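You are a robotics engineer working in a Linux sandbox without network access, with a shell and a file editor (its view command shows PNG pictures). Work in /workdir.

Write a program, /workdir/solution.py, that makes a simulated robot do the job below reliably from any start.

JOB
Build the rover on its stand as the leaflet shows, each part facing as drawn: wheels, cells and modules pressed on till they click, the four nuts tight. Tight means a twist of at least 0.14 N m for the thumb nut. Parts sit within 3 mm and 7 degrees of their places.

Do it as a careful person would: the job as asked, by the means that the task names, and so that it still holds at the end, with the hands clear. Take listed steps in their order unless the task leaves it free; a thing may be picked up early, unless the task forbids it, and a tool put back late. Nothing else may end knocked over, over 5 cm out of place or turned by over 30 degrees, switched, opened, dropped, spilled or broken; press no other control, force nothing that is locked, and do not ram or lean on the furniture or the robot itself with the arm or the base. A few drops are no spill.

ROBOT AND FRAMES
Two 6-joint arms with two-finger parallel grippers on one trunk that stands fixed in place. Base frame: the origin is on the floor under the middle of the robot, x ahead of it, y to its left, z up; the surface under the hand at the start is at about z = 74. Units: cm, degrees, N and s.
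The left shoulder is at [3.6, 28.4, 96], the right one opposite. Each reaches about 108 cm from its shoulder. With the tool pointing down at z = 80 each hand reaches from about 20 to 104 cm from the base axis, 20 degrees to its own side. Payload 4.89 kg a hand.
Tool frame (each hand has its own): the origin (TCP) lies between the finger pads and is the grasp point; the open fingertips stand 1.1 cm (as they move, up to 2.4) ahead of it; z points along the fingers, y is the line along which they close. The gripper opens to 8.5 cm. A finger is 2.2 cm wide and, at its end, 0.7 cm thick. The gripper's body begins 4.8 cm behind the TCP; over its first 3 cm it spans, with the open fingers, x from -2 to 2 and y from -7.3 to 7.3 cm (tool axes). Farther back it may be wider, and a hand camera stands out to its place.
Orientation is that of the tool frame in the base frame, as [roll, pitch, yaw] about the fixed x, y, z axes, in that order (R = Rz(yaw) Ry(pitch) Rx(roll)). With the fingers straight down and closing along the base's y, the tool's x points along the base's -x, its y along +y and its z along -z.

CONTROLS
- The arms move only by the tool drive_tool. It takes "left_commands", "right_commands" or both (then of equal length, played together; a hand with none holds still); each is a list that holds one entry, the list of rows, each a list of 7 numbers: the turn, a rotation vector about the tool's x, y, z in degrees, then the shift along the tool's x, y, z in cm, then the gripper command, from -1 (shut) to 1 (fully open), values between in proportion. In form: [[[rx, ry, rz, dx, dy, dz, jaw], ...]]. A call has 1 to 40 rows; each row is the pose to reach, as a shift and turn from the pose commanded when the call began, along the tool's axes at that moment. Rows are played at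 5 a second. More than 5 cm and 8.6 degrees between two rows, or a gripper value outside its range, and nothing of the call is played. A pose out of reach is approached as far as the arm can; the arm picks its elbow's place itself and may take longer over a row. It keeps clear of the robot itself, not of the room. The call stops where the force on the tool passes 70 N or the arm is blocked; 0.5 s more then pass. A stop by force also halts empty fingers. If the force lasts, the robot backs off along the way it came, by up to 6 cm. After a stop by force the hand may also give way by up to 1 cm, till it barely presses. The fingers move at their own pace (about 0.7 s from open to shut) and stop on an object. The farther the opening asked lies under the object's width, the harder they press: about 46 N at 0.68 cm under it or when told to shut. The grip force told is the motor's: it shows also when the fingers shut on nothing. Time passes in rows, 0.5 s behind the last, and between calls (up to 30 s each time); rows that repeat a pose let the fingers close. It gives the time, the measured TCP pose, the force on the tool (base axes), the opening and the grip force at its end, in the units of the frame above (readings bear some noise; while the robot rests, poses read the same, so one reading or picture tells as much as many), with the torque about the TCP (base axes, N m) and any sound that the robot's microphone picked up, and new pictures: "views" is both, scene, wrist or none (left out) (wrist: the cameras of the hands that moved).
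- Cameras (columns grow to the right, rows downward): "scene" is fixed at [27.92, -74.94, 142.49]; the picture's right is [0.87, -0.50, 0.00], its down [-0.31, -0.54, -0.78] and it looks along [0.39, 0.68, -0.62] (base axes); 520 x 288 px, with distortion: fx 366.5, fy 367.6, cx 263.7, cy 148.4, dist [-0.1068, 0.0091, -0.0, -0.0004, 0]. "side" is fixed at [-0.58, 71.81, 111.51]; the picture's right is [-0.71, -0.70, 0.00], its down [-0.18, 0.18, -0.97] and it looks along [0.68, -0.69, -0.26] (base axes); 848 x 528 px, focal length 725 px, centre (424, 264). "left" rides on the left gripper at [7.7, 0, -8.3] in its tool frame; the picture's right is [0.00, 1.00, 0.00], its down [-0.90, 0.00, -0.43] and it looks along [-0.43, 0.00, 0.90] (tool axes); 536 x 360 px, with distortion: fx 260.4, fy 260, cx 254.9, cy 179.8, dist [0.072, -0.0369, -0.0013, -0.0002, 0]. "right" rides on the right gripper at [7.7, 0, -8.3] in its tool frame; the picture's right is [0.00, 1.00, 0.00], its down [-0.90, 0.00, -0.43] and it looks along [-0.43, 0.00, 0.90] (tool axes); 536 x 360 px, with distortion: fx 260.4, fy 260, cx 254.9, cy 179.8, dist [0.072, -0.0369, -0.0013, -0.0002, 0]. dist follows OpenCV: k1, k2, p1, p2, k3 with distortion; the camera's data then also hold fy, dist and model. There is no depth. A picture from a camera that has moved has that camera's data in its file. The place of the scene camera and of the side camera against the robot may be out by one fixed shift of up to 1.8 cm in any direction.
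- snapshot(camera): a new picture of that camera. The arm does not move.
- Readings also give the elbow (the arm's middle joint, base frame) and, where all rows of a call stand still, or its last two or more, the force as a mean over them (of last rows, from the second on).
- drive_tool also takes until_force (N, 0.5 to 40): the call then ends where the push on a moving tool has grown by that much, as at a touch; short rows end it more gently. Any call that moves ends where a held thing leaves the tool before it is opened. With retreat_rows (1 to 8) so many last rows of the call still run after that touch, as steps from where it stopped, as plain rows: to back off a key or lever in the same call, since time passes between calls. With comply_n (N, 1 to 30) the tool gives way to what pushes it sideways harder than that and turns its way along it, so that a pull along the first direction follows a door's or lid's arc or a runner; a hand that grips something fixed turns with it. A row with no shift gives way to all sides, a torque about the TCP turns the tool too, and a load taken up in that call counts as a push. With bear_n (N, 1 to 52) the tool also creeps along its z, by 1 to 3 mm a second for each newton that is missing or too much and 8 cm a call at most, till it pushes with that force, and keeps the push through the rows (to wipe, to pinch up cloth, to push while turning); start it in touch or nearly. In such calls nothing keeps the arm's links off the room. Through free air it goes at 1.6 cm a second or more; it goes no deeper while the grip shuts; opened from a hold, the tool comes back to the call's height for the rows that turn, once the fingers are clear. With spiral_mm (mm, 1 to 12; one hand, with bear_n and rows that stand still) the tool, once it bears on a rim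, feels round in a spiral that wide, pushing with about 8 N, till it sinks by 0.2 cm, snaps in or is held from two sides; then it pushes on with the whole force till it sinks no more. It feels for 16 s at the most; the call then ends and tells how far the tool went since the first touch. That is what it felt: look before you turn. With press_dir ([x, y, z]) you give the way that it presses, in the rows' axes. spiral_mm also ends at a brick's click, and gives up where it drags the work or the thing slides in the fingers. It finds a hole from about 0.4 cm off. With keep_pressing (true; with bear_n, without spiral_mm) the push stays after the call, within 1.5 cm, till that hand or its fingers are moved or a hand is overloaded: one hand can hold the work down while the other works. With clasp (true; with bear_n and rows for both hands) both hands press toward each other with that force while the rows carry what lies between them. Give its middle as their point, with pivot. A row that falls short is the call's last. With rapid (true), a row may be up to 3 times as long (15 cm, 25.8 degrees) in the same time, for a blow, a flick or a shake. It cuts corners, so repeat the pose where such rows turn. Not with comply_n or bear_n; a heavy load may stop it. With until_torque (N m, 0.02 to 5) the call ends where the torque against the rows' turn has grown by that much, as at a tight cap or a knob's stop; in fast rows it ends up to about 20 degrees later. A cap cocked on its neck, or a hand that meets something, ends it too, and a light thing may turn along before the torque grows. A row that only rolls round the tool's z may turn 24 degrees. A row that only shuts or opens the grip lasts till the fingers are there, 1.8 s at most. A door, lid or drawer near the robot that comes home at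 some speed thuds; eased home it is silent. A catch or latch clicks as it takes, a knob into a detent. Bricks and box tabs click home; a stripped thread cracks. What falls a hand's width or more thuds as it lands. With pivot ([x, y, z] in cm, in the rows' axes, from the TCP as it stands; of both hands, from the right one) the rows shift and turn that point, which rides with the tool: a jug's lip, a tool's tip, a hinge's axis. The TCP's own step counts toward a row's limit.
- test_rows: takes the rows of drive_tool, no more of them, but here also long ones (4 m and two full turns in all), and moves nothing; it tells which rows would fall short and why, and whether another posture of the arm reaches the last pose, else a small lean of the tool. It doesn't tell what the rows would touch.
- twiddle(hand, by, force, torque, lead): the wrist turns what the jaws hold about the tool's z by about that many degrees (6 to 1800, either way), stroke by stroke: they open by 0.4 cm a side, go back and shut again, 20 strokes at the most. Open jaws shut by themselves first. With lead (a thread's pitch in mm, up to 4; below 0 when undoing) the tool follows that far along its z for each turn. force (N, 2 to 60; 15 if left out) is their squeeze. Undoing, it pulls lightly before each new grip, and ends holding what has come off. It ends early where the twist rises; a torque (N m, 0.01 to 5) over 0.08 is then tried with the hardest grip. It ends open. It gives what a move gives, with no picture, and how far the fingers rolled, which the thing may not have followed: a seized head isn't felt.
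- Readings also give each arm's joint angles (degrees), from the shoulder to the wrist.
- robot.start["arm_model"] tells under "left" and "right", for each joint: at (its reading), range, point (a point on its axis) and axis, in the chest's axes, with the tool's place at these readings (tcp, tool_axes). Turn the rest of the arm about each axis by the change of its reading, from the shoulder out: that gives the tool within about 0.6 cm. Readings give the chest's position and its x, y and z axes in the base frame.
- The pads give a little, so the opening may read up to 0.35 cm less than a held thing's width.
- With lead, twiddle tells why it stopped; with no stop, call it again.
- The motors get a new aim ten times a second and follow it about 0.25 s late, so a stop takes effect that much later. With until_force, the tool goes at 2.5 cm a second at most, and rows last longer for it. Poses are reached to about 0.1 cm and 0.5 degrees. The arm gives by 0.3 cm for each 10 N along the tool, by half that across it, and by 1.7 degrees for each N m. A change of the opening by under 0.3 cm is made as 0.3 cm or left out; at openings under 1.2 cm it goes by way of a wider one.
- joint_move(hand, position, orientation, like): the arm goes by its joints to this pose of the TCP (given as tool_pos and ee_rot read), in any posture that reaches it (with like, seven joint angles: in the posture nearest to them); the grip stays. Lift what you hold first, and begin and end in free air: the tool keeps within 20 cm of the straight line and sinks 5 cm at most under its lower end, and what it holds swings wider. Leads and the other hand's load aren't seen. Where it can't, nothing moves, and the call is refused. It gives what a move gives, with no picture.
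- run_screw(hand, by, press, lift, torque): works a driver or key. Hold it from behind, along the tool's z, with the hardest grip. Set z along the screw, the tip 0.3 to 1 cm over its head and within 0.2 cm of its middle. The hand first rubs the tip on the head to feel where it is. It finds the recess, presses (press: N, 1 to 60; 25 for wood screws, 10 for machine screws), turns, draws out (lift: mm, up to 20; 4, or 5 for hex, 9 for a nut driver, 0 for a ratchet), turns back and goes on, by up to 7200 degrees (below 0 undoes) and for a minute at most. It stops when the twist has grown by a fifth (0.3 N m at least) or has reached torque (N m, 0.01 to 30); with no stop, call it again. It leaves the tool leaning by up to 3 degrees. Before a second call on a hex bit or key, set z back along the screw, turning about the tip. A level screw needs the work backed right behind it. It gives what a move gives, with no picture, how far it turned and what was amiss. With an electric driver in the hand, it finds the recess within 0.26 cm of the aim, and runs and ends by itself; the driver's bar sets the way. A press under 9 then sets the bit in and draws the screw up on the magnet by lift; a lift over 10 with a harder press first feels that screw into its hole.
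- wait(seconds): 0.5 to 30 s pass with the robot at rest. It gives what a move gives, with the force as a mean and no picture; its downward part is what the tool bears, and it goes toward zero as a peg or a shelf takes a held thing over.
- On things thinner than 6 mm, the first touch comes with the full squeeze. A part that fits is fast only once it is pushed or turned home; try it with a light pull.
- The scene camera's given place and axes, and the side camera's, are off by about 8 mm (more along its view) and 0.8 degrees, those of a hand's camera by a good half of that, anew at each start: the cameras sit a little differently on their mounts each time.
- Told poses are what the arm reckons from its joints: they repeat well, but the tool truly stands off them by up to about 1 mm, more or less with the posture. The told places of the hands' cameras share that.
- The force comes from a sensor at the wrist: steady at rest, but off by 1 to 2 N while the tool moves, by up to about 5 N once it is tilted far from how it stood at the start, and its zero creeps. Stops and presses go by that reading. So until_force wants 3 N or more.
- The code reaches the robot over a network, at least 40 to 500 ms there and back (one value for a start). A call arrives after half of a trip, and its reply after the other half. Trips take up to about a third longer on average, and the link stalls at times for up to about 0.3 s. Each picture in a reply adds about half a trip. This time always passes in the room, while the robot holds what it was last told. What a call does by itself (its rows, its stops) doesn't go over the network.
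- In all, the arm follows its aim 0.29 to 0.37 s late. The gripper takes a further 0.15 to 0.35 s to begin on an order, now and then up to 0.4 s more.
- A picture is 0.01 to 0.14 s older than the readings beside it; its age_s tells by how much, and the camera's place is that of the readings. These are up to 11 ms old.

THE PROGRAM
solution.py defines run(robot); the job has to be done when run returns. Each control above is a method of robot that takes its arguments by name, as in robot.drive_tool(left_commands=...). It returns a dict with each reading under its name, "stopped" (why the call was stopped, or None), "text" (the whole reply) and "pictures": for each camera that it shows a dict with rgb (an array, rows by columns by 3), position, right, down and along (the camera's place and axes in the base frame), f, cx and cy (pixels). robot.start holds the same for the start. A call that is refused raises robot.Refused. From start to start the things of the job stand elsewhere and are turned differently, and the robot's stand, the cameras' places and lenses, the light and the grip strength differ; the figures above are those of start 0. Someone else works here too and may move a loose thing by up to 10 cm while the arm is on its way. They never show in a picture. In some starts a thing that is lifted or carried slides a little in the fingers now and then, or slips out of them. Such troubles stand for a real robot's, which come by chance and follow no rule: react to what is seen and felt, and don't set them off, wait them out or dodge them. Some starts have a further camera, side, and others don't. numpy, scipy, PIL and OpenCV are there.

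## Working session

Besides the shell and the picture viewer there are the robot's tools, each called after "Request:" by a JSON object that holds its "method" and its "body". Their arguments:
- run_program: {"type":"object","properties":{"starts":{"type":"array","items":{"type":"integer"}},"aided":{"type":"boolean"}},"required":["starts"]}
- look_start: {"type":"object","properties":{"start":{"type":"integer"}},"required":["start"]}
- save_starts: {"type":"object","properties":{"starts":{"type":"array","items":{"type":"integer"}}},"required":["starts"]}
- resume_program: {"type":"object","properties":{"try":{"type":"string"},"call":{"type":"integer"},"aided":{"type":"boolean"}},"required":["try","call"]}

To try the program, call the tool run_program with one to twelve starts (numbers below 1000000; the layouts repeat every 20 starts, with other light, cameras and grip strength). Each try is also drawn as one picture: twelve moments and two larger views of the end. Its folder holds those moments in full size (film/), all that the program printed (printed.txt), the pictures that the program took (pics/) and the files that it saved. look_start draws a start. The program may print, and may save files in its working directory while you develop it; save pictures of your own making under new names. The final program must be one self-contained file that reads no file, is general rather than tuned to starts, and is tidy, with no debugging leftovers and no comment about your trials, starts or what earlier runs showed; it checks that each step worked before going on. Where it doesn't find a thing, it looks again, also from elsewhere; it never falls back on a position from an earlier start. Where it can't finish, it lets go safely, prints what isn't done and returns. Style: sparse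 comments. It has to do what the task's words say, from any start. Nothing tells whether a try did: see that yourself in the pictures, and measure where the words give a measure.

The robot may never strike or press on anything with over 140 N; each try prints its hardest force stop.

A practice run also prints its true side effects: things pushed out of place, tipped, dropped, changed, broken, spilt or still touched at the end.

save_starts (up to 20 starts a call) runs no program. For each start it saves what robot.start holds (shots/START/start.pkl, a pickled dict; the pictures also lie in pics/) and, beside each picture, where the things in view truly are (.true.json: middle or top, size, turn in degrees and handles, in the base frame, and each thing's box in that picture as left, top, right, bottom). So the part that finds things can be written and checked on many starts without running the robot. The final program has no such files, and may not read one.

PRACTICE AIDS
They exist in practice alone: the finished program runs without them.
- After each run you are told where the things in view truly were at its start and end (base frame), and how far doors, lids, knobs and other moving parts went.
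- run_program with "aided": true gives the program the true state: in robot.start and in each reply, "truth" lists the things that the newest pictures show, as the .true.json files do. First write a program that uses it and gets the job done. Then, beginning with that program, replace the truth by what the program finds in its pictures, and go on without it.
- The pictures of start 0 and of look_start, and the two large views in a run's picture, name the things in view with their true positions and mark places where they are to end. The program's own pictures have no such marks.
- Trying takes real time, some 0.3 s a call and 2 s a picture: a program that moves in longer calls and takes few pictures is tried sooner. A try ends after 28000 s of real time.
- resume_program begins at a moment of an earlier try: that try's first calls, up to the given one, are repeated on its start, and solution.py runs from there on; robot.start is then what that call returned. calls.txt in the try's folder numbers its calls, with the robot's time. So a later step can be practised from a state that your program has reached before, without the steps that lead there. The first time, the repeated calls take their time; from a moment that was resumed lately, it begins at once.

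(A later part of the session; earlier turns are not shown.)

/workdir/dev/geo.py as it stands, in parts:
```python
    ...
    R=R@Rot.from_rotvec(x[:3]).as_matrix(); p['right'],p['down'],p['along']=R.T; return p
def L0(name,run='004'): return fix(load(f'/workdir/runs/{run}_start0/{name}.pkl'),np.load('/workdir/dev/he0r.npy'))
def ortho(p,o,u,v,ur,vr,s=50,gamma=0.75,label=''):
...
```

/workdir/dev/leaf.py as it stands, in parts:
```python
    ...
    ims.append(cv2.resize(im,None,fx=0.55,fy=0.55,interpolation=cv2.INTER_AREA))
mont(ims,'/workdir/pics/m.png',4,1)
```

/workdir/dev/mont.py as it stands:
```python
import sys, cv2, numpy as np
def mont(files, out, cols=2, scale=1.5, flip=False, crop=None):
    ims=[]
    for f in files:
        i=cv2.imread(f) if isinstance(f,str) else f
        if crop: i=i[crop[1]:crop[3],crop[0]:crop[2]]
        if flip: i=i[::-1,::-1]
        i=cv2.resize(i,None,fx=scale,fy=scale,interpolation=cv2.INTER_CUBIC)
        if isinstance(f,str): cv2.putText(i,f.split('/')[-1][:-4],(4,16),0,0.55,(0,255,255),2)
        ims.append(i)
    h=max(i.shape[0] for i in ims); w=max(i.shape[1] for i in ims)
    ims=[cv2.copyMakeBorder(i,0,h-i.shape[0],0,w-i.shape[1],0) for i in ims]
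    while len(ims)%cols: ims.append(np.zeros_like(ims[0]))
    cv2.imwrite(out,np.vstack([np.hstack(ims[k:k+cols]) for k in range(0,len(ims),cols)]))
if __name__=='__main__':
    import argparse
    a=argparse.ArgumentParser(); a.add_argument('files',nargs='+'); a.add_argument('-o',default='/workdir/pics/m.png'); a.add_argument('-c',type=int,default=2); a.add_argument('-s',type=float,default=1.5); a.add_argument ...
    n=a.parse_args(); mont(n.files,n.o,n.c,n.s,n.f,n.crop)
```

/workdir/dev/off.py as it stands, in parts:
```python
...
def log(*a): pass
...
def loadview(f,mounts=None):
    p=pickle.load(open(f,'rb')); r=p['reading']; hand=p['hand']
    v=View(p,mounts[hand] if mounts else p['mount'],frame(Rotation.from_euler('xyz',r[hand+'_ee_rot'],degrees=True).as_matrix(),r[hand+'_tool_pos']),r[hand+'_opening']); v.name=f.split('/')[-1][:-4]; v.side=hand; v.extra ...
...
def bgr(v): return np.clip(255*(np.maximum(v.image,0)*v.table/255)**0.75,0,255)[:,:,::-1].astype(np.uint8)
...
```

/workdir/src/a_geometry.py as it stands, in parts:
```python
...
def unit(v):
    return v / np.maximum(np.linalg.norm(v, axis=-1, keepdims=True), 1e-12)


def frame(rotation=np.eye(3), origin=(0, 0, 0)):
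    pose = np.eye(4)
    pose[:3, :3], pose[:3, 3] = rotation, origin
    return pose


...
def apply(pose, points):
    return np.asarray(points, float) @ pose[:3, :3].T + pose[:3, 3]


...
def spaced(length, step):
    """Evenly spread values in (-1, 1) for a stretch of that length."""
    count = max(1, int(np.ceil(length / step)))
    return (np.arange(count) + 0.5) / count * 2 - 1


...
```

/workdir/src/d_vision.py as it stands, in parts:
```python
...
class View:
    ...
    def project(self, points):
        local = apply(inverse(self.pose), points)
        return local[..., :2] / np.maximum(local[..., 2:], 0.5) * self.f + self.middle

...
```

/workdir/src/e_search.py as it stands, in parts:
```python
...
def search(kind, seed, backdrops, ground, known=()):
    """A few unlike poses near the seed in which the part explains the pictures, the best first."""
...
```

```bash
cd /workdir; cat dev/off.py dev/fd.py; ls runs | tail -12; grep -n "inspected wheel" runs/018_start*/log.txt | cut -c1-200 | head -40
```

```text
"""offline helpers"""
import sys,glob,pickle,json,time,os; sys.path.insert(0,'/workdir/dev')
import numpy as np
for _f in sorted(glob.glob('/workdir/src/[a-z]_*.py')): exec(compile(open(_f).read(),_f,'exec'))
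from mont import mont
def log(*a): pass
def dtw(a, b):
    t = twist_between(a, b); return 'd%s r%s' % (t[3:].round(3), np.degrees(t[:3]).round(2))
np.set_printoptions(precision=3,suppress=True,linewidth=170)
SURVEYS={int(d.split('start')[1]):d for d in sorted(glob.glob('/workdir/runs/00[67]_start*'))}
def loadview(f,mounts=None):
    p=pickle.load(open(f,'rb')); r=p['reading']; hand=p['hand']
    v=View(p,mounts[hand] if mounts else p['mount'],frame(Rotation.from_euler('xyz',r[hand+'_ee_rot'],degrees=True).as_matrix(),r[hand+'_tool_pos']),r[hand+'_opening']); v.name=f.split('/')[-1][:-4]; v.side=hand; v.extra=p; return v
def loadrun(d,mounts=None): return [loadview(f,mounts) for f in sorted(glob.glob(d+'/v*.pkl'))]
def show(p): return '%s %s'%(p[:3,3].round(3),Rotation.from_matrix(p[:3,:3]).as_euler('xyz',degrees=True).round(2))
def bgr(v): return np.clip(255*(np.maximum(v.image,0)*v.table/255)**0.75,0,255)[:,:,::-1].astype(np.uint8)
def draw(v,items,scenery=(),size=420,r=None,c=None):
    """items: [(shape,pose)]; zoomed on the first"""
    E=[(Edges(v,sh,pose,scenery,2),pose) for sh,pose in items]
    e,pose=E[0]
    uv=v.project(apply(pose,e.points)) if len(e.points) else v.project(pose[None,:3,3]); c=(uv.min(0)+uv.max(0))/2 if c is None else c; r=r or max(np.ptp(uv,axis=0).max()/2*1.25,15); s=size/2/r
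    M=np.array([[-s,0,size/2+s*c[0]],[0,-s,size/2+s*c[1]]])
    im=cv2.warpAffine(bgr(v),M,(size,size),flags=cv2.INTER_CUBIC)
    for e,pose in E:
      if len(e.points):
        uv=v.project(apply(pose,e.points)); _,w,_=e.match(apply(pose,e.points),0.8)
        for p,n,ww in zip(uv,e.normal,w):
          t=n[::-1]*(1,-1); a,b=[tuple(int(16*q) for q in M@np.r_[p+k*t,1]) for k in(-.8,.8)]
          cv2.line(im,a,b,(0,255,0) if ww>.25 else (255,0,255),1,cv2.LINE_AA,4)
    cv2.putText(im,getattr(v,'name',''),(4,14),0,.5,(0,255,255),1)
    return im
def truth(s):
    out={}
    for f in glob.glob(f'/workdir/shots/{s}/pics/*.true.json'):
        for t in json.load(open(f))['things']: out[(t['name'],tuple(t['centre']))]=t
    return list(out.values())
class FakeRobot:
    def __init__(self,s): self.start=pickle.load(open(f'/workdir/shots/{s}/start.pkl','rb'))
def loadbench(s,file='det.pkl'):
    stand,rim,leaf,parts=pickle.load(open('/workdir/dev/'+file,'rb'))[s]
    b=Bench.__new__(Bench); b.stand,b.rim,b.leaflet,b.built=stand,rim,Shape(*leaf),[Part(KINDS['chassis'],stand)]; b.leaflet_skin=b.leaflet.skin(1.0); b.ground=b.survey_ground()
    b.loose=[Part(KINDS[n],KINDS[n].squared(p)) for n,p in parts]; return b
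from off import *
class D(dict):
    __getattr__=dict.__getitem__
def fitdims(model,d,pose,views,fixed=(),free=(1,1,1,1,1,1),mount=False,sched=((8,3),(5,2),(3,1.2),(2,.7),(2,.5),(2,.5)),scenery=(),nuis=0.05,damp=3):
    d=D(d); keys=[k for k in d if k not in fixed]; nk=len(keys); d0=dict(d); nv=len(views); off=np.zeros((nv,3)); told=[v.told.copy() for v in views]
    for reach,sigma in sched:
        sh=Shape.of(model(d)); E=[Edges(v,sh,pose,scenery,reach) for v in views]
        for it in range(4):
            sh=Shape.of(model(d)); alt=[Shape.of(model(D({**d,k:d[k]+1e-3}))) for k in keys]
            n=12+nk+3*nv; H=np.zeros((n,n)); b=np.zeros(n); rs=[];ws=[]
            for vi,e in enumerate(E):
                if not len(e.index): continue
                loc=sh.points(e.index,e.local); P=apply(pose,loc); r,w,g=e.match(P,sigma); c=e.view.pose
                J=np.zeros((len(r),n)); J[:,:3]=np.cross(P-pose[:3,3],g); J[:,3:6]=g
                J[:,6:9]=-np.cross(P-c[:3,3],g)@e.view.told[:3,:3]; J[:,9:12]=-g@e.view.told[:3,:3]
                for i,a in enumerate(alt): J[:,12+i]=np.sum(((a.points(e.index,e.local)-loc)@pose[:3,:3].T)*g,1)/1e-3
                J[:,12+nk+3*vi:15+nk+3*vi]=-g
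                H+=J.T@(J*w[:,None]); b+=J.T@(w*r); rs.append(r); ws.append(w)
            pr=np.r_[np.where(free,1e-2,1e14),[1e-2 if mount else 1e14]*6,[damp**2]*nk,[1/nuis**2]*3*nv]
            b[12:12+nk]-=damp**2*np.array([d[k]-d0[k] for k in keys]); b[12+nk:]-=off.ravel()/nuis**2
            s=np.linalg.solve(H+np.diag(pr),b); pose=twisted(pose,s[:6]); views[0].mount[:]=twisted(views[0].mount,s[6:12])
            for i,k in enumerate(keys): d[k]+=s[12+i]
            off+=s[12+nk:].reshape(-1,3)
            for v,t,o in zip(views,told,off): v.told=shift(o)@t
    rs=np.concatenate(rs); ws=np.concatenate(ws); sd=np.sqrt(np.diag(np.linalg.inv(H+np.diag(pr))))
    print('pose',pose[:3,3],Rotation.from_matrix(pose[:3,:3]).as_euler('xyz',degrees=True),'n',len(rs),'w',ws.mean().round(2),'med',np.median(np.abs(rs)).round(2))
    print(' '.join('%s=%.3f(%d)'%(k,d[k],1000*sd[12+i]) for i,k in enumerate(keys)))
    return d,pose,off,E
012_start13
013_start13
014_start13
015_start13
016_start13
017_start13
018_start0
018_start1
018_start2
018_start3
018_start4
018_start5
runs/018_start0/log.txt:126:[92 203s] inspected wheel d[ 0.042 -0.074  0.085] r[-0.3  -0.    0.07] [ 56.226 -15.47   77.286] [0.02 0.   0.07] 0.52 [2.38 0.52 0.97]
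runs/018_start0/log.txt:183:[124 276s] inspected wheel d[-0.046  0.073  0.018] r[ 1.93 -0.17 -0.01] [71.89  20.684 75.235] [95.36  0.74  0.07] 0.58 [2.38 0.59 0.97]
runs/018_start0/log.txt:234:[153 336s] inspected wheel d[ 0.02  -0.004  0.029] r[ -0.     0.37 179.46] [56.21  31.538 77.273] [0.02 0.   0.1 ] 0.54 [2.25 0.53 0.97]
runs/018_start1/log.txt:186:[132 255s] inspected wheel d[-0.001 -0.073  0.133] r[ 0.58  0.   -0.57] [46.205 26.464 77.312] [ -0.01   0.   179.91] 0.54 [2.41 0.55 0.97]
runs/018_start1/log.txt:316:[196 365s] inspected wheel d[0.054 0.038 0.015] r[-0.21 -0.    0.12] [ 46.267 -20.465  77.173] [0.02 0.   0.07] 0.53 [2.4  0.53 0.96]
runs/018_start1/log.txt:368:[226 424s] inspected wheel d[-0.054  0.684 -0.66 ] r[  0.1    1.62 178.74] [61.709 10.955 76.782] [   0.02    0.   -179.34] 0.54 [2.41 0.53 0.97]
runs/018_start1/log.txt:376:[231 437s] inspected wheel d[-0.019  0.058 -0.012] r[0.03 0.   0.16] [61.69  11.013 76.769] [  -0.01    0.   -179.19] 0.45 [2.59 0.45 0.99]
runs/018_start1/log.txt:429:[273 500s] inspected wheel d[0.019 0.008 0.022] r[-0.14  0.47  0.  ] [61.211 -6.691 75.187] [90.02  0.01  0.  ] 0.53 [2.29 0.51 0.97]
runs/018_start2/log.txt:180:[128 259s] inspected wheel d[0.036 0.009 0.121] r[-0.69  0.    0.24] [ 41.242 -25.474  77.286] [0.04 0.   0.09] 0.49 [2.41 0.48 0.98]
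runs/018_start2/log.txt:230:[157 317s] inspected wheel d[-0.113  0.806 -0.744] r[  -0.04    1.51 -179.31] [56.055  6.064 76.779] [   0.      0.   -179.21] 0.52 [2.39 0.52 0.96]
runs/018_start2/log.txt:238:[162 330s] inspected wheel d[ 0.027  0.034 -0.002] r[0.   0.   0.05] [56.082  6.098 76.777] [   0.      0.   -179.16] 0.51 [2.62 0.51 0.96]
runs/018_start2/log.txt:266:[181 363s] inspected wheel d[ 0.004 -0.072  0.075] r[ -0.     0.68 179.74] [41.216 21.482 77.245] [0.01 0.   0.03] 0.54 [2.42 0.55 1.  ]
runs/018_start4/log.txt:188:[134 280s] inspected wheel d[ 0.05   0.028 -0.022] r[ -0.01  -1.18 179.83] [ 41.203 -10.469  77.238] [  0.    0.  179.6] 0.54 [2.4  0.53 0.96]
runs/018_start4/log.txt:195:[139 290s] inspected wheel d[-0.051  0.025  0.038] r[   0.      0.01 -179.48] [ 41.152 -10.444  77.276] [0.01 0.   0.11] 0.49 [2.46 0.49 0.97]
runs/018_start4/log.txt:203:[145 301s] inspected wheel d[ 0.039 -0.02  -0.07 ] r[ -0.    -0.03 179.49] [ 41.191 -10.464  77.207] [ -0.01   0.   179.6 ] 0.53 [2.37 0.52 0.97]
runs/018_start4/log.txt:210:[150 311s] inspected wheel d[-0.041  0.03   0.11 ] r[   0.      0.04 -179.49] [ 41.15  -10.435  77.316] [0.02 0.   0.11] 0.5 [2.49 0.5  0.97]
runs/018_start4/log.txt:218:[156 323s] inspected wheel d[ 0.012 -0.022 -0.17 ] r[ -0.    -0.07 179.54] [ 41.162 -10.456  77.146] [ -0.03   0.   179.65] 0.53 [2.39 0.51 0.98]
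runs/018_start4/log.txt:225:[161 333s] inspected wheel d[-0.018  0.02   0.151] r[   0.      0.08 -179.53] [ 41.145 -10.436  77.297] [0.03 0.   0.12] 0.51 [2.49 0.51 0.95]
runs/018_start4/log.txt:233:[167 343s] inspected wheel d[ 0.037 -0.034 -0.068] r[ -0.    -0.08 179.51] [ 41.182 -10.47   77.229] [ -0.02   0.   179.63] 0.54 [2.4  0.53 0.98]
runs/018_start4/log.txt:240:[172 352s] inspected wheel d[-0.023  0.025  0.047] r[   0.      0.05 -179.54] [ 41.159 -10.445  77.276] [0.01 0.   0.09] 0.51 [2.47 0.51 0.97]
runs/018_start4/log.txt:248:[178 364s] inspected wheel d[ 0.019 -0.004 -0.1  ] r[ -0.    -0.01 179.5 ] [ 41.178 -10.449  77.175] [  0.01   0.   179.59] 0.52 [2.4  0.51 0.98]
runs/018_start4/log.txt:255:[183 373s] inspected wheel d[-0.018 -0.008  0.078] r[   0.      0.02 -179.52] [ 41.16  -10.458  77.254] [0.02 0.   0.08] 0.5 [2.47 0.5  0.97]
runs/018_start4/log.txt:263:[189 384s] inspected wheel d[-0.001 -0.029 -0.018] r[ -0.    -0.04 179.63] [ 41.159 -10.486  77.235] [ -0.     0.   179.71] 0.54 [2.42 0.54 0.95]
runs/018_start4/log.txt:270:[194 394s] inspected wheel d[-0.003  0.049  0.056] r[   0.      0.01 -179.61] [ 41.157 -10.438  77.291] [0.01 0.   0.1 ] 0.52 [2.47 0.52 0.97]
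runs/018_start4/log.txt:278:[200 405s] inspected wheel d[ 0.037 -0.026 -0.098] r[ -0.    -0.02 179.71] [ 41.193 -10.464  77.193] [ -0.01   0.   179.81] 0.51 [2.39 0.51 0.96]
runs/018_start4/log.txt:285:[205 415s] inspected wheel d[-0.055  0.016  0.072] r[   0.      0.05 -179.72] [ 41.139 -10.448  77.265] [0.02 0.   0.08] 0.51 [2.46 0.52 0.97]
runs/018_start4/log.txt:293:[211 426s] inspected wheel d[ 0.052 -0.011 -0.094] r[ -0.    -0.04 179.49] [ 41.191 -10.458  77.171] [ -0.01   0.   179.58] 0.49 [2.37 0.48 0.97]
runs/018_start4/log.txt:300:[216 436s] inspected wheel d[-0.04   0.009  0.095] r[   0.      0.04 -179.48] [ 41.151 -10.45   77.266] [0.02 0.   0.1 ] 0.53 [2.47 0.53 0.98]
runs/018_start4/log.txt:308:[222 448s] inspected wheel d[ 0.034 -0.012 -0.095] r[ -0.    -0.05 179.63] [ 41.185 -10.462  77.171] [ -0.01   0.   179.73] 0.52 [2.39 0.52 0.97]
runs/018_start4/log.txt:315:[227 457s] inspected wheel d[-0.035  0.02   0.072] r[   0.      0.04 -179.63] [ 41.15  -10.442  77.242] [0.01 0.   0.09] 0.53 [2.47 0.53 0.96]
runs/018_start4/log.txt:323:[233 468s] inspected wheel d[ 0.026 -0.023 -0.072] r[ -0.    -0.02 179.56] [ 41.176 -10.465  77.17 ] [  0.     0.   179.65] 0.5 [2.4  0.5  0.96]
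runs/018_start4/log.txt:330:[238 478s] inspected wheel d[-0.024  0.013  0.073] r[   0.      0.03 -179.63] [ 41.152 -10.452  77.243] [0.02 0.   0.02] 0.51 [2.5  0.51 0.98]
runs/018_start4/log.txt:338:[244 489s] inspected wheel d[ 0.021 -0.033 -0.003] r[ -0.    -0.05 179.76] [ 41.173 -10.485  77.24 ] [ -0.01   0.   179.78] 0.53 [2.42 0.53 0.96]
runs/018_start4/log.txt:345:[249 498s] inspected wheel d[-0.02   0.046  0.01 ] r[   0.      0.06 -179.78] [ 41.153 -10.438  77.25 ] [0.03 0.   0.  ] 0.51 [2.49 0.51 0.98]
runs/018_start4/log.txt:353:[255 509s] inspected wheel d[ 0.031 -0.032 -0.044] r[ -0.    -0.05 179.79] [ 41.184 -10.471  77.206] [ -0.     0.   179.79] 0.53 [2.38 0.53 0.96]
runs/018_start4/log.txt:360:[260 518s] inspected wheel d[-0.032  0.034  0.064] r[   0.      0.04 -179.71] [ 41.152 -10.436  77.27 ] [0.02 0.   0.08] 0.52 [2.46 0.52 0.97]
runs/018_start4/log.txt:368:[266 530s] inspected wheel d[ 0.025 -0.029 -0.082] r[ -0.    -0.04 179.57] [ 41.177 -10.465  77.188] [ -0.     0.   179.65] 0.51 [2.4  0.52 0.96]
runs/018_start4/log.txt:375:[271 539s] inspected wheel d[-0.031  0.024  0.101] r[   0.      0.05 -179.62] [ 41.146 -10.441  77.288] [0.03 0.   0.03] 0.5 [2.46 0.5  0.97]
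runs/018_start4/log.txt:383:[277 551s] inspected wheel d[ 0.045 -0.019 -0.118] r[ -0.    -0.04 179.59] [ 41.191 -10.46   77.17 ] [ -0.     0.   179.62] 0.54 [2.42 0.54 0.96]
runs/018_start4/log.txt:390:[282 560s] inspected wheel d[-0.043  0.01   0.114] r[   0.      0.01 -179.54] [ 41.148 -10.451  77.284] [0.01 0.   0.08] 0.51 [2.49 0.51 0.96]
```

```bash
cd /workdir; grep -B7 "inspected wheel" runs/018_start0/log.txt | grep -E "look|inspected" | cut -c1-120; grep -B7 "inspected wheel" runs/018_start1/log.txt | grep -E "look|inspected" | cut -c1-120;  grep -B7 "inspected wheel" runs/018_start4/log.txt | grep -E "look|inspected" | cut -c1-120 | head -6
```

```text
[90 200s] look left v033 [-56.44  15.49 -85.09] age 0.101
[92 202s] look left v034 [-56.19  15.61 -85.09] age 0.103
[92 203s] inspected wheel d[ 0.042 -0.074  0.085] r[-0.3  -0.    0.07] [ 56.226 -15.47   77.286] [0.02 0.   0.07] 0.52 [
[122 273s] look left v041 [-70.56 -21.23 -82.98] age 0.091
[124 276s] look left v042 [-71.99 -20.82 -83.05] age 0.09
[124 276s] inspected wheel d[-0.046  0.073  0.018] r[ 1.93 -0.17 -0.01] [71.89  20.684 75.235] [95.36  0.74  0.07] 0.58 
[151 333s] look left v049 [-56.41 -31.52 -85.13] age 0.123
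[153 336s] look left v050 [-56.22 -31.37 -85.12] age 0.114
[153 336s] inspected wheel d[ 0.02  -0.004  0.029] r[ -0.     0.37 179.46] [56.21  31.538 77.273] [0.02 0.   0.1 ] 0.54 
[130 252s] look right v043 [-45.95 -26.55 -85.05] age 0.043
[132 255s] look right v044 [-46.23 -26.73 -85.1 ] age 0.025
[132 255s] inspected wheel d[-0.001 -0.073  0.133] r[ 0.58  0.   -0.57] [46.205 26.464 77.312] [ -0.01   0.   179.91] 0.
[194 363s] look left v059 [-46.44  20.51 -84.98] age 0.023
[196 365s] look left v060 [-46.23  20.72 -85.04] age 0.048
[196 365s] inspected wheel d[0.054 0.038 0.015] r[-0.21 -0.    0.12] [ 46.267 -20.465  77.173] [0.02 0.   0.07] 0.53 [2.
[224 421s] look right v066 [-61.56 -10.26 -85.33] age 0.039
[226 423s] look right v067 [-61.74 -10.51 -85.33] age 0.051
[226 424s] inspected wheel d[-0.054  0.684 -0.66 ] r[  0.1    1.62 178.74] [61.709 10.955 76.782] [   0.02    0.   -179.
[229 434s] look left v068 [-61.94 -11.04 -84.68] age 0.021
[231 436s] look left v069 [-61.71 -11.18 -84.68] age 0.037
[231 437s] inspected wheel d[-0.019  0.058 -0.012] r[0.03 0.   0.16] [61.69  11.013 76.769] [  -0.01    0.   -179.19] 0.
[270 494s] look left v083 [-60.93   6.66 -82.98] age 0.043
[273 500s] look left v084 [-61.23   6.49 -83.06] age 0.039
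[273 500s] inspected wheel d[0.019 0.008 0.022] r[-0.14  0.47  0.  ] [61.211 -6.691 75.187] [90.02  0.01  0.  ] 0.53 [2.
[132 277s] look right v045 [-40.92  10.51 -85.19] age 0.029
[134 280s] look right v046 [-41.16  10.25 -85.19] age 0.019
[134 280s] inspected wheel d[ 0.05   0.028 -0.022] r[ -0.01  -1.18 179.83] [ 41.203 -10.469  77.238] [  0.    0.  179.6]
[137 287s] look left v047 [-41.42  10.53 -85.14] age 0.048
[139 289s] look left v048 [-41.24  10.69 -85.11] age 0.047
[139 290s] inspected wheel d[-0.051  0.025  0.038] r[   0.      0.01 -179.48] [ 41.152 -10.444  77.276] [0.01 0.   0.11]
```

```bash
cd /workdir/dev; cat > sm.py <<'E'
"""sm.py run:v run:v ... : show views upright from several runs"""
from off import *
import argparse
a=argparse.ArgumentParser(); a.add_argument('v',nargs='+'); a.add_argument('-r',type=float,default=130); a.add_argument('-c',type=float,nargs=2,default=(255,180)); a.add_argument('-s',type=int,default=400); a.add_argument('-n',type=int,default=4); n=a.parse_args()
ims=[]
for x in n.v:
    run,i=x.split(':'); d=glob.glob(f'/workdir/runs/{run}')[0]
    v=loadview(f'{d}/v{int(i):03d}.pkl'); s=n.s/2/n.r; M=np.array([[-s,0,n.s/2+s*n.c[0]],[0,-s,n.s/2+s*n.c[1]]]); im=cv2.warpAffine(bgr(v),M,(n.s,n.s),flags=cv2.INTER_CUBIC); cv2.putText(im,x,(4,14),0,.5,(0,255,255),1); ims.append(im)
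mont(ims,'/workdir/pics/m.png',n.n,1)
E
python3 sm.py 018_start0:33 018_start0:34 018_start0:41 018_start0:42 018_start1:43 018_start1:44 018_start1:59 018_start1:60 018_start1:66 018_start1:67 018_start1:83 018_start1:84 -r 65 -s 380
```

```text
(no output)
```

View /workdir/pics/m.png

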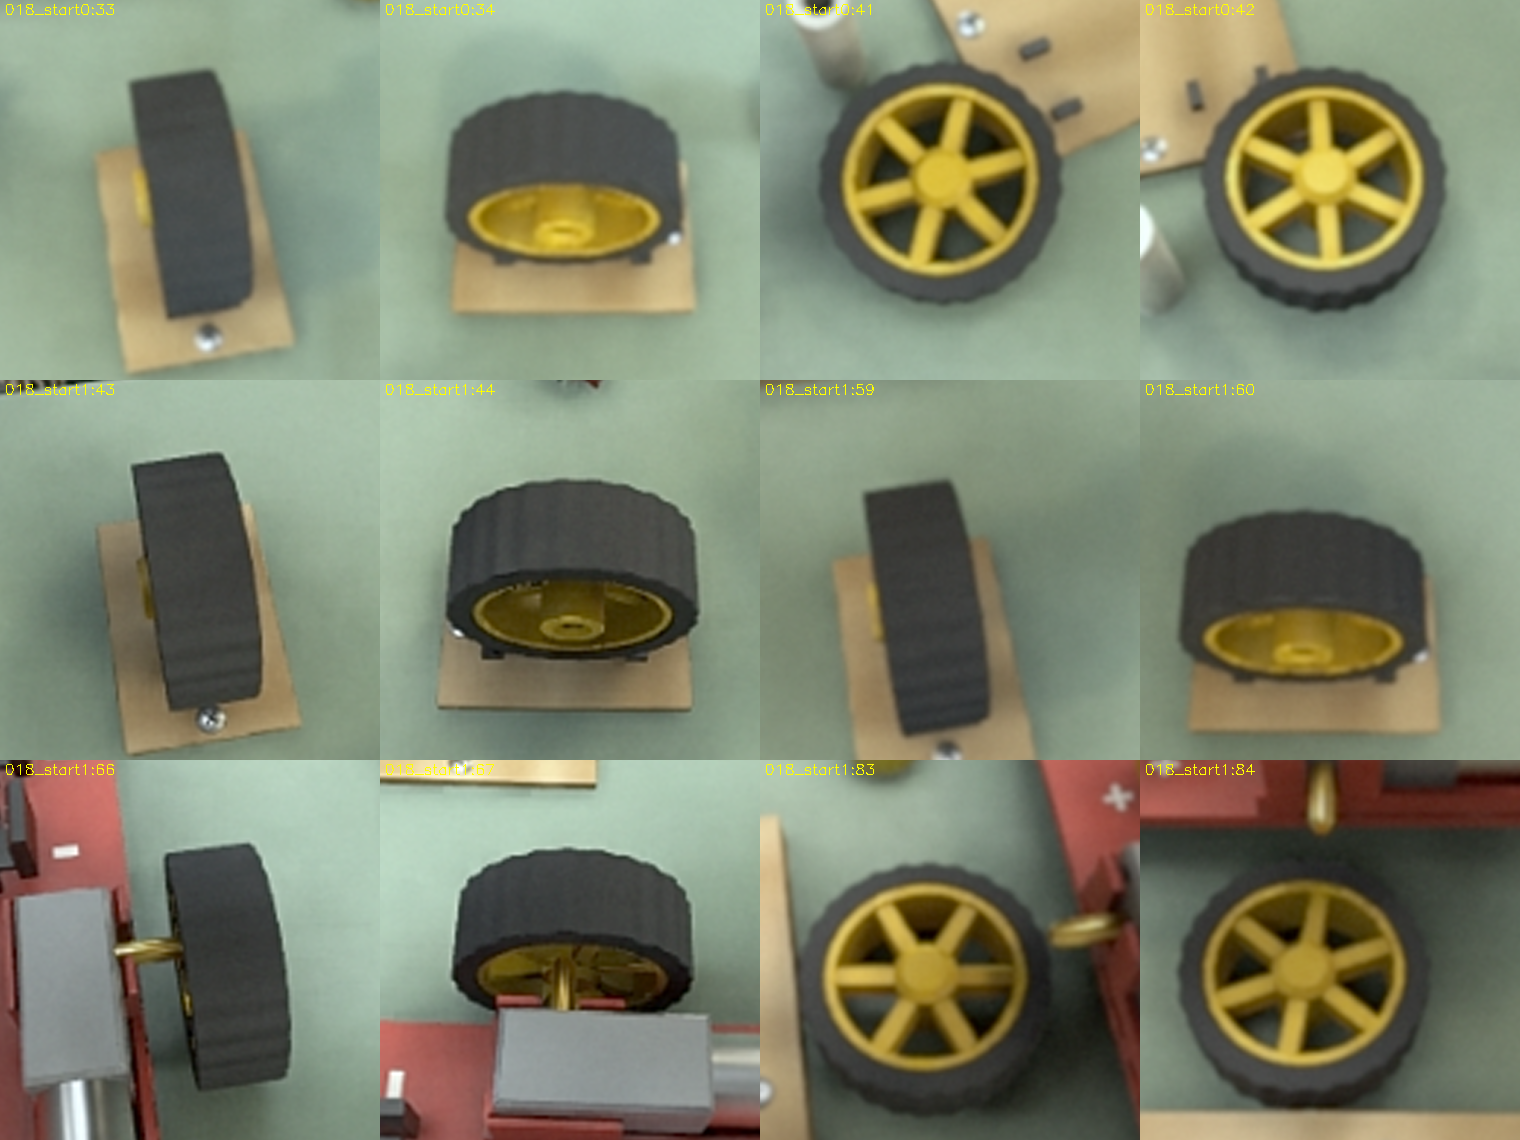

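```bash
cd /workdir/dev; cat > t13.py <<'E'
from off import *
import re
def spoke_amp(pose,v,r=1.45):
    eye=v.pose[:3,3]; c=unit(eye-pose[:3,3])@pose[:3,1]; s=np.sign(c)
    a=np.pi*spaced(72,1); P=apply(pose,np.c_[r*np.cos(a),s*0.95+0*a,r*np.sin(a)])
    px=v.project(P).astype(np.float32); val=cv2.remap(v.image,px[None],None,cv2.INTER_LINEAR)[0]
    y=val[:,0]-val[:,2]
    return c, abs(np.mean(y*np.exp(6j*a)))/np.mean(np.abs(y)), abs(np.mean(y*np.exp(6j*a)))/y.std()
for d in sorted(glob.glob('/workdir/runs/018_start*')):
    looks=[]; n=0
    for l in open(d+'/log.txt'):
        m=re.search(r'look \w+ (v\d+)',l)
        if m: looks.append(m.group(1))
        if 'inspected wheel' in l and n<6:
            n+=1
            g=re.findall(r'\[([^\]]*)\]',l); pos=np.array(g[3].split(),float); e=np.array(g[4].split(),float)
            pose=frame(Rotation.from_euler('xyz',e,degrees=True).as_matrix(),pos)
            print(d[-6:],pos,e,[(x,np.round(spoke_amp(pose,loadview(f'{d}/{x}.pkl')),2).tolist()) for x in looks[-2:]])
E
python3 t13.py; cd ..; grep -h review runs/018_start*/log.txt | awk '{for(i=1;i<=NF;i++) if($i=="aside") print $(i+1)}' | sort -n | awk '{a[NR]=$1} END{print NR, a[int(NR*.5)],a[int(NR*.75)],a[int(NR*.9)],a[NR-8],a[NR-4],a[NR-2],a[NR-1],a[NR]}'; grep -h "out of reach" runs/018_start*/log.txt | cut -c1-500 | head -3
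```

```text
start0 [ 56.226 -15.47   77.286] [0.02 0.   0.07] [('v033', [0.07, 0.03, 0.04]), ('v034', [0.43, 0.01, 0.09])]
start0 [71.89  20.684 75.235] [95.36  0.74  0.07] [('v041', [0.97, 0.59, 0.64]), ('v042', [0.94, 0.47, 0.6])]
start0 [56.21  31.538 77.273] [0.02 0.   0.1 ] [('v049', [0.06, 0.03, 0.08]), ('v050', [0.42, 0.01, 0.12])]
start1 [46.205 26.464 77.312] [ -0.01   0.   179.91] [('v043', [0.06, 0.02, 0.04]), ('v044', [0.41, 0.01, 0.05])]
start1 [ 46.267 -20.465  77.173] [0.02 0.   0.07] [('v059', [0.04, 0.02, 0.04]), ('v060', [0.38, 0.0, 0.02])]
start1 [61.709 10.955 76.782] [   0.02    0.   -179.34] [('v066', [0.1, 0.32, 0.37]), ('v067', [0.43, 0.04, 0.1])]
start1 [61.69  11.013 76.769] [  -0.01    0.   -179.19] [('v068', [0.1, 0.09, 0.18]), ('v069', [0.38, 0.03, 0.16])]
start1 [61.211 -6.691 75.187] [90.02  0.01  0.  ] [('v083', [0.92, 0.39, 0.54]), ('v084', [0.92, 0.4, 0.56])]
start2 [ 41.242 -25.474  77.286] [0.04 0.   0.09] [('v043', [0.07, 0.05, 0.06]), ('v044', [0.41, 0.0, 0.01])]
start2 [56.055  6.064 76.779] [   0.      0.   -179.21] [('v050', [0.11, 0.02, 0.06]), ('v051', [0.43, 0.08, 0.16])]
start2 [56.082  6.098 76.777] [   0.      0.   -179.16] [('v052', [0.08, 0.11, 0.08]), ('v053', [0.41, 0.03, 0.15])]
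start2 [41.216 21.482 77.245] [0.01 0.   0.03] [('v057', [-0.05, 0.01, 0.03]), ('v058', [-0.41, 0.01, 0.09])]
start4 [ 41.203 -10.469  77.238] [  0.    0.  179.6] [('v045', [0.11, 0.06, 0.19]), ('v046', [0.42, 0.02, 0.15])]
start4 [ 41.152 -10.444  77.276] [0.01 0.   0.11] [('v047', [0.07, 0.01, 0.02]), ('v048', [0.42, 0.02, 0.14])]
start4 [ 41.191 -10.464  77.207] [ -0.01   0.   179.6 ] [('v049', [0.1, 0.06, 0.16]), ('v050', [0.42, 0.02, 0.17])]
start4 [ 41.15  -10.435  77.316] [0.02 0.   0.11] [('v051', [0.07, 0.0, 0.01]), ('v052', [0.42, 0.01, 0.08])]
start4 [ 41.162 -10.456  77.146] [ -0.03   0.   179.65] [('v053', [0.1, 0.06, 0.15]), ('v054', [0.42, 0.03, 0.19])]
start4 [ 41.145 -10.436  77.297] [0.03 0.   0.12] [('v055', [0.07, 0.0, 0.01]), ('v056', [0.42, 0.01, 0.06])]
start5 [41.155 31.473 77.29 ] [   0.02    0.   -179.98] [('v038', [0.06, 0.09, 0.2]), ('v039', [0.41, 0.01, 0.05])]
start5 [41.142 31.459 77.251] [   0.01    0.   -179.89] [('v054', [0.07, 0.01, 0.02]), ('v055', [0.4, 0.01, 0.1])]
start5 [41.129 31.445 77.259] [  0.01   0.   179.93] [('v070', [0.07, 0.05, 0.07]), ('v071', [0.41, 0.01, 0.06])]
start5 [ 41.227 -15.463  77.178] [0.   0.   0.05] [('v080', [0.06, 0.02, 0.04]), ('v081', [0.4, 0.0, 0.01])]
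127 0.019 0.035 0.052 0.064 0.077 0.098 0.109 0.137
[435 1615s]    r drive_tool 23  t1311 [ 78.46   3.54 105.07] F [-0.6  0.2 -0.2] T [-0.04 -0.07  0.01] w 1.01 g 0.0 | right hand out of reach, approached as far as the arm can: row 5 (row 5: joint 3 at its end (1 is at the shoulder); short by 2.9 cm and 0.0 degrees)
[438 1619s]    r drive_tool 19  t1318 [ 78.26   3.41 105.97] F [-0.9  1.  -0.1] T [-0.15 -0.11 -0.01] w 1.01 g 0.0 | right hand out of reach, approached as far as the arm can: row 1 (row 1: joint 3 at its end (1 is at the shoulder); short by 2.1 cm and 0.0 degrees)
[441 1623s]    r drive_tool 19  t1324 [ 78.08   3.27 106.94] F [-1.1  0.2 -0.2] T [-0.04 -0.13  0.01] w 1.01 g 0.2 | right hand out of reach, approached as far as the arm can: row 1 (row 1: joint 3 at its end (1 is at the shoulder); short by 1.1 cm and 0.0 degrees)
```

```bash
cd /workdir; for k in nut cell; do grep -h -E " look |inspected $k|hold|CHECK $k" runs/018_start0/log.txt | grep -B2 -A3 "inspected $k" | grep -E "look|inspected" | awk '{print $3,$4,$5}' | tr '\n' ';'; echo; done; grep -B4 "CHECK nut" runs/018_start0/log.txt | grep -E "look|CHECK" | cut -c1-150; grep -h "^\[.*hold \[" runs/018_start[01]/log.txt | cut -c1-220 | head -30
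```

```text
look right v105;look right v106;inspected nut d[-0.014;look right v107;look right v108;look right v109;look right v110;look right v111;inspected nut d[0.035;look right v112;look right v113;look right v117;look right v118;inspected nut d[;look left v119;look left v120;inspected nut d[;look left v121;look left v122;look right v126;look right v127;inspected nut d[-0.033;look right v128;look right v129;look left v131;look left v132;inspected nut d[-0.016;look left v133;look left v134;look left v136;look left v137;inspected nut d[;look left v138;look left v139;look left v151;look left v152;inspected nut d[-0.086;look left v153;look left v154;look left v156;look left v157;inspected nut d[0.003;look left v158;look left v159;
look left v056;look left v057;inspected cell d[-0.039;look left v058;look left v059;look left v063;look left v064;inspected cell d[-0.038;look left v065;look left v066;
[382 1213s] look right v115 [-61.71  -4.38 -89.12] age 0.113
[384 1215s] look right v116 [-61.95  -4.24 -89.1 ] age 0.107
[384 1216s] CHECK nut d[ 0.044  0.046 -0.116] r[ 0.12 -1.53  0.11] [0.13 1.54] 0.61 True
[411 1511s] look left v124 [-61.93 -12.16 -89.18] age 0.107
[413 1514s] look left v125 [-61.97 -11.89 -89.16] age 0.108
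[413 1514s] CHECK nut d[ 0.087  0.081 -0.157] r[-0.02 -2.13  0.55] [0.2  2.13] 0.52 True
[51 131s] hold [0.549 0.015 2.225] [ -0.1    0.83 179.87] pre d[-0.033  0.029 -0.009] r[ 0.   -0.77 -0.17] free d[-0.042  0.002  0.027] r[ 0.05 -0.57  0.07] 0.28
[74 171s] hold [0.595 0.002 2.202] [-179.87    0.89 -180.  ] pre d[-0.009  0.019 -0.004] r[-0.22 -0.67 -0.04] free d[ 0.02   0.    -0.039] r[-0.01 -0.26  0.01] 0.25
[97 209s] hold [-0.     0.014  1.059] [-179.43    0.     90.05] pre d[-0.    -0.014  0.007] r[-0.    0.64 -0.03] free d[-0.141  0.001  0.179] r[-0.    0.02 -0.02] 0.37
[129 284s] hold [-0.009  0.005  1.959] [ -46.68   10.42 -100.85] pre d[0.005 0.041 0.003] r[-0.13  0.65  0.02] free d[-0.035  0.     0.066] r[-0.    0.93 -0.  ] 0.57
[159 344s] hold [-0.052  0.006  1.043] [179.26   0.   -89.92] pre d[-0.023 -0.018 -0.001] r[-0.    0.68 -0.06] free d[-0.117 -0.     0.128] r[-0.   -0.09 -0.  ] 0.36
[184 392s] hold [-0.031  0.013  1.908] [-179.8    -0.     90.11] pre d[-0.015 -0.02  -0.002] r[-0.3   0.21  0.38] free d[-0.12   0.001  0.18 ] r[-0.   -2.14  0.03] 0.36
[209 441s] hold [-0.048  0.012  1.909] [-179.75   -0.    -89.7 ] pre d[-0.04  -0.035 -0.004] r[-0.2  -0.19  0.35] free d[-0.214  0.001  0.254] r[-0.   -0.4  -0.05] 0.44
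[232 490s] hold [-0.017 -0.     1.132] [-179.93   -0.27  165.  ] pre d[-0.006  0.023 -0.002] r[-0.1   0.09 -0.  ] free d[-0.018 -0.003  0.006] r[-0.03  0.74  0.  ] 0.07
[259 552s] hold [0.016 0.012 1.154] [ 179.55   -0.37 -135.  ] pre d[-0.01  -0.027  0.002] r[-0.05  0.49 -0.11] free d[-0.053  0.002  0.08 ] r[ 0.02  0.76 -0.  ] 0.22
[283 604s] hold [-0.006  0.01   1.877] [-179.85    0.42 -150.  ] pre d[ 0.     0.02  -0.002] r[ 0.28 -0.34 -0.1 ] free d[-0.031 -0.001 -0.009] r[-0.   -1.08  0.  ] 0.26
[306 651s] hold [-0.007  0.007  1.855] [ 179.85   -0.38 -165.  ] pre d[-0.021 -0.032 -0.007] r[ 0.04  0.5  -0.  ] free d[ 0.018 -0.    -0.036] r[ 0.    0.11 -0.  ] 0.21
[330 710s] hold [0.015 0.004 2.516] [179.72  -0.04 -89.9 ] pre d[-0.008  0.026 -0.   ] r[-0.01  0.12  0.02] free d[-0.031 -0.001  0.037] r[-0.  0.  0.] 0.56
[369 781s] hold [-0.048  0.008  2.887] [ 179.92    0.66 -180.  ] pre d[-0.014 -0.006  0.004] r[-0.03 -0.45 -0.3 ] free d[-0.186 -0.003  0.233] r[-0.02 -0.69 -0.  ] 0.42
[398 1238s] hold [-0.03   0.007  2.919] [-179.58   -0.39  135.  ] pre d[-0.047 -0.044 -0.003] r[0.19 0.7  0.04] free d[-0.165  0.001  0.238] r[ 0.02  1.09 -0.  ] 0.36
[423 1532s] hold [-0.067  0.006  2.644] [ 179.98    0.24 -180.  ] pre d[-0.034  0.068 -0.003] r[ 0.11 -0.13  0.09] free d[-0.187 -0.002  0.211] r[ 0.01 -0.59  0.  ] 0.38
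[446 1629s] hold [-0.043  0.01   2.657] [179.89   0.32 165.  ] pre d[-0.037  0.011 -0.003] r[ 0.13 -0.14  0.14] free d[-0.211  0.001  0.244] r[-0.   -0.95  0.  ] 0.39
[469 1662s] hold [-0.016  0.008  2.697] [-179.75   -0.54  150.  ] pre d[-0.052  0.048 -0.006] r[0.43 0.72 0.29] free d[-0.161  0.001  0.216] r[-0.02  0.99  0.  ] 0.47
[511 1815s] hold [-0.005  0.005  3.124] [-179.99   -0.13  165.  ] pre d[-0.017 -0.052 -0.002] r[ 0.22  0.13 -0.04] free d[-0.035  0.002  0.053] r[ 0.01  0.29 -0.  ] 0.33
[528 1845s] hold [0.009 0.009 2.702] [ 179.99   -0.3  -180.  ] pre d[-0.03   0.053  0.   ] r[-0.09  0.31 -0.07] free d[-0.156 -0.001  0.223] r[ 0.    0.56 -0.  ] 0.42
[57 136s] hold [-0.042  0.012  1.852] [-179.77   -0.     90.13] pre d[-0.038  0.03  -0.007] r[0.1  0.43 0.27] free d[-0.072  0.001  0.079] r[-0.    0.08 -0.  ] 0.4
[71 158s] hold [-0.011  0.01   2.19 ] [179.49  74.18 179.43] pre d[-0.019 -0.001 -0.009] r[-0.01  0.98  0.02] free d[ 0.073 -0.    -0.11 ] r[-0.    0.24  0.  ] 0.5
[89 185s] hold [0.624 0.01  2.176] [-179.98    0.52 -179.99] pre d[-0.023  0.013 -0.009] r[-0.09 -0.41 -0.11] free d[ 0.03  -0.001 -0.074] r[ 0.01 -0.09  0.01] 0.34
[112 221s] hold [0.595 0.01  2.188] [   0.02    0.49 -179.99] pre d[-0.027  0.009 -0.009] r[-0.11 -0.46  0.12] free d[ 0.022 -0.001 -0.063] r[-0.01 -0.06 -0.01] 0.35
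[137 260s] hold [-0.085  0.012  1.083] [179.87   0.    90.18] pre d[-0.039 -0.011 -0.004] r[-0.   -0.26 -0.04] free d[-0.14   0.     0.151] r[ 0.    0.04 -0.07] 0.44
[201 370s] hold [-0.055  0.011  1.014] [-179.23    0.     89.97] pre d[-0.035  0.024 -0.007] r[-0.    0.74 -0.04] free d[-0.073  0.001  0.064] r[-0.   -0.19  0.01] 0.33
[236 446s] hold [0.066 0.005 1.94 ] [119.68   0.06  90.04] pre d[0.021 0.008 0.008] r[-0.14 -0.4   0.02] free d[-0.065  0.001  0.11 ] r[-0.02  0.09  0.01] 0.26
[278 508s] hold [0.    0.012 1.684] [-120.94   -0.13  -89.92] pre d[-0.016  0.032 -0.   ] r[-0.04  0.96  0.23] free d[-0.053 -0.001  0.093] r[-0.09  0.42  0.06] 0.26
[302 553s] hold [-0.02   0.005  1.886] [179.34   0.    90.16] pre d[-0.012  0.008  0.001] r[ 0.   -0.45 -0.05] free d[-0.107  0.003  0.17 ] r[-0.   -1.13  0.04] 0.38
[325 591s] hold [0.002 0.015 1.879] [179.37   0.   -89.95] pre d[-0.024  0.013 -0.002] r[-0.1   0.4   0.22] free d[-0.108  0.002  0.144] r[-0.    0.03 -0.01] 0.46
[350 647s] hold [0.02  0.009 1.175] [180.    -0.25 165.  ] pre d[-0.005 -0.015  0.002] r[-0.13  0.34  0.  ] free d[0.021 0.002 0.06 ] r[ 0.  2. -0.] 0.22
```

```bash
cd /workdir/dev; python3 sm.py 018_start0:105 018_start0:106 018_start0:115 018_start0:116 018_start0:124 018_start0:125 018_start0:56 018_start0:57 -r 45 -s 380; cp ../pics/m.png ../pics/m1.png; python3 sm.py 018_start0:112 018_start0:113 018_start0:114 018_start0:122 018_start0:59 018_start0:60 018_start0:36 018_start0:37 -r 110 -c 255 235 -s 380
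```

```text
(no output)
```

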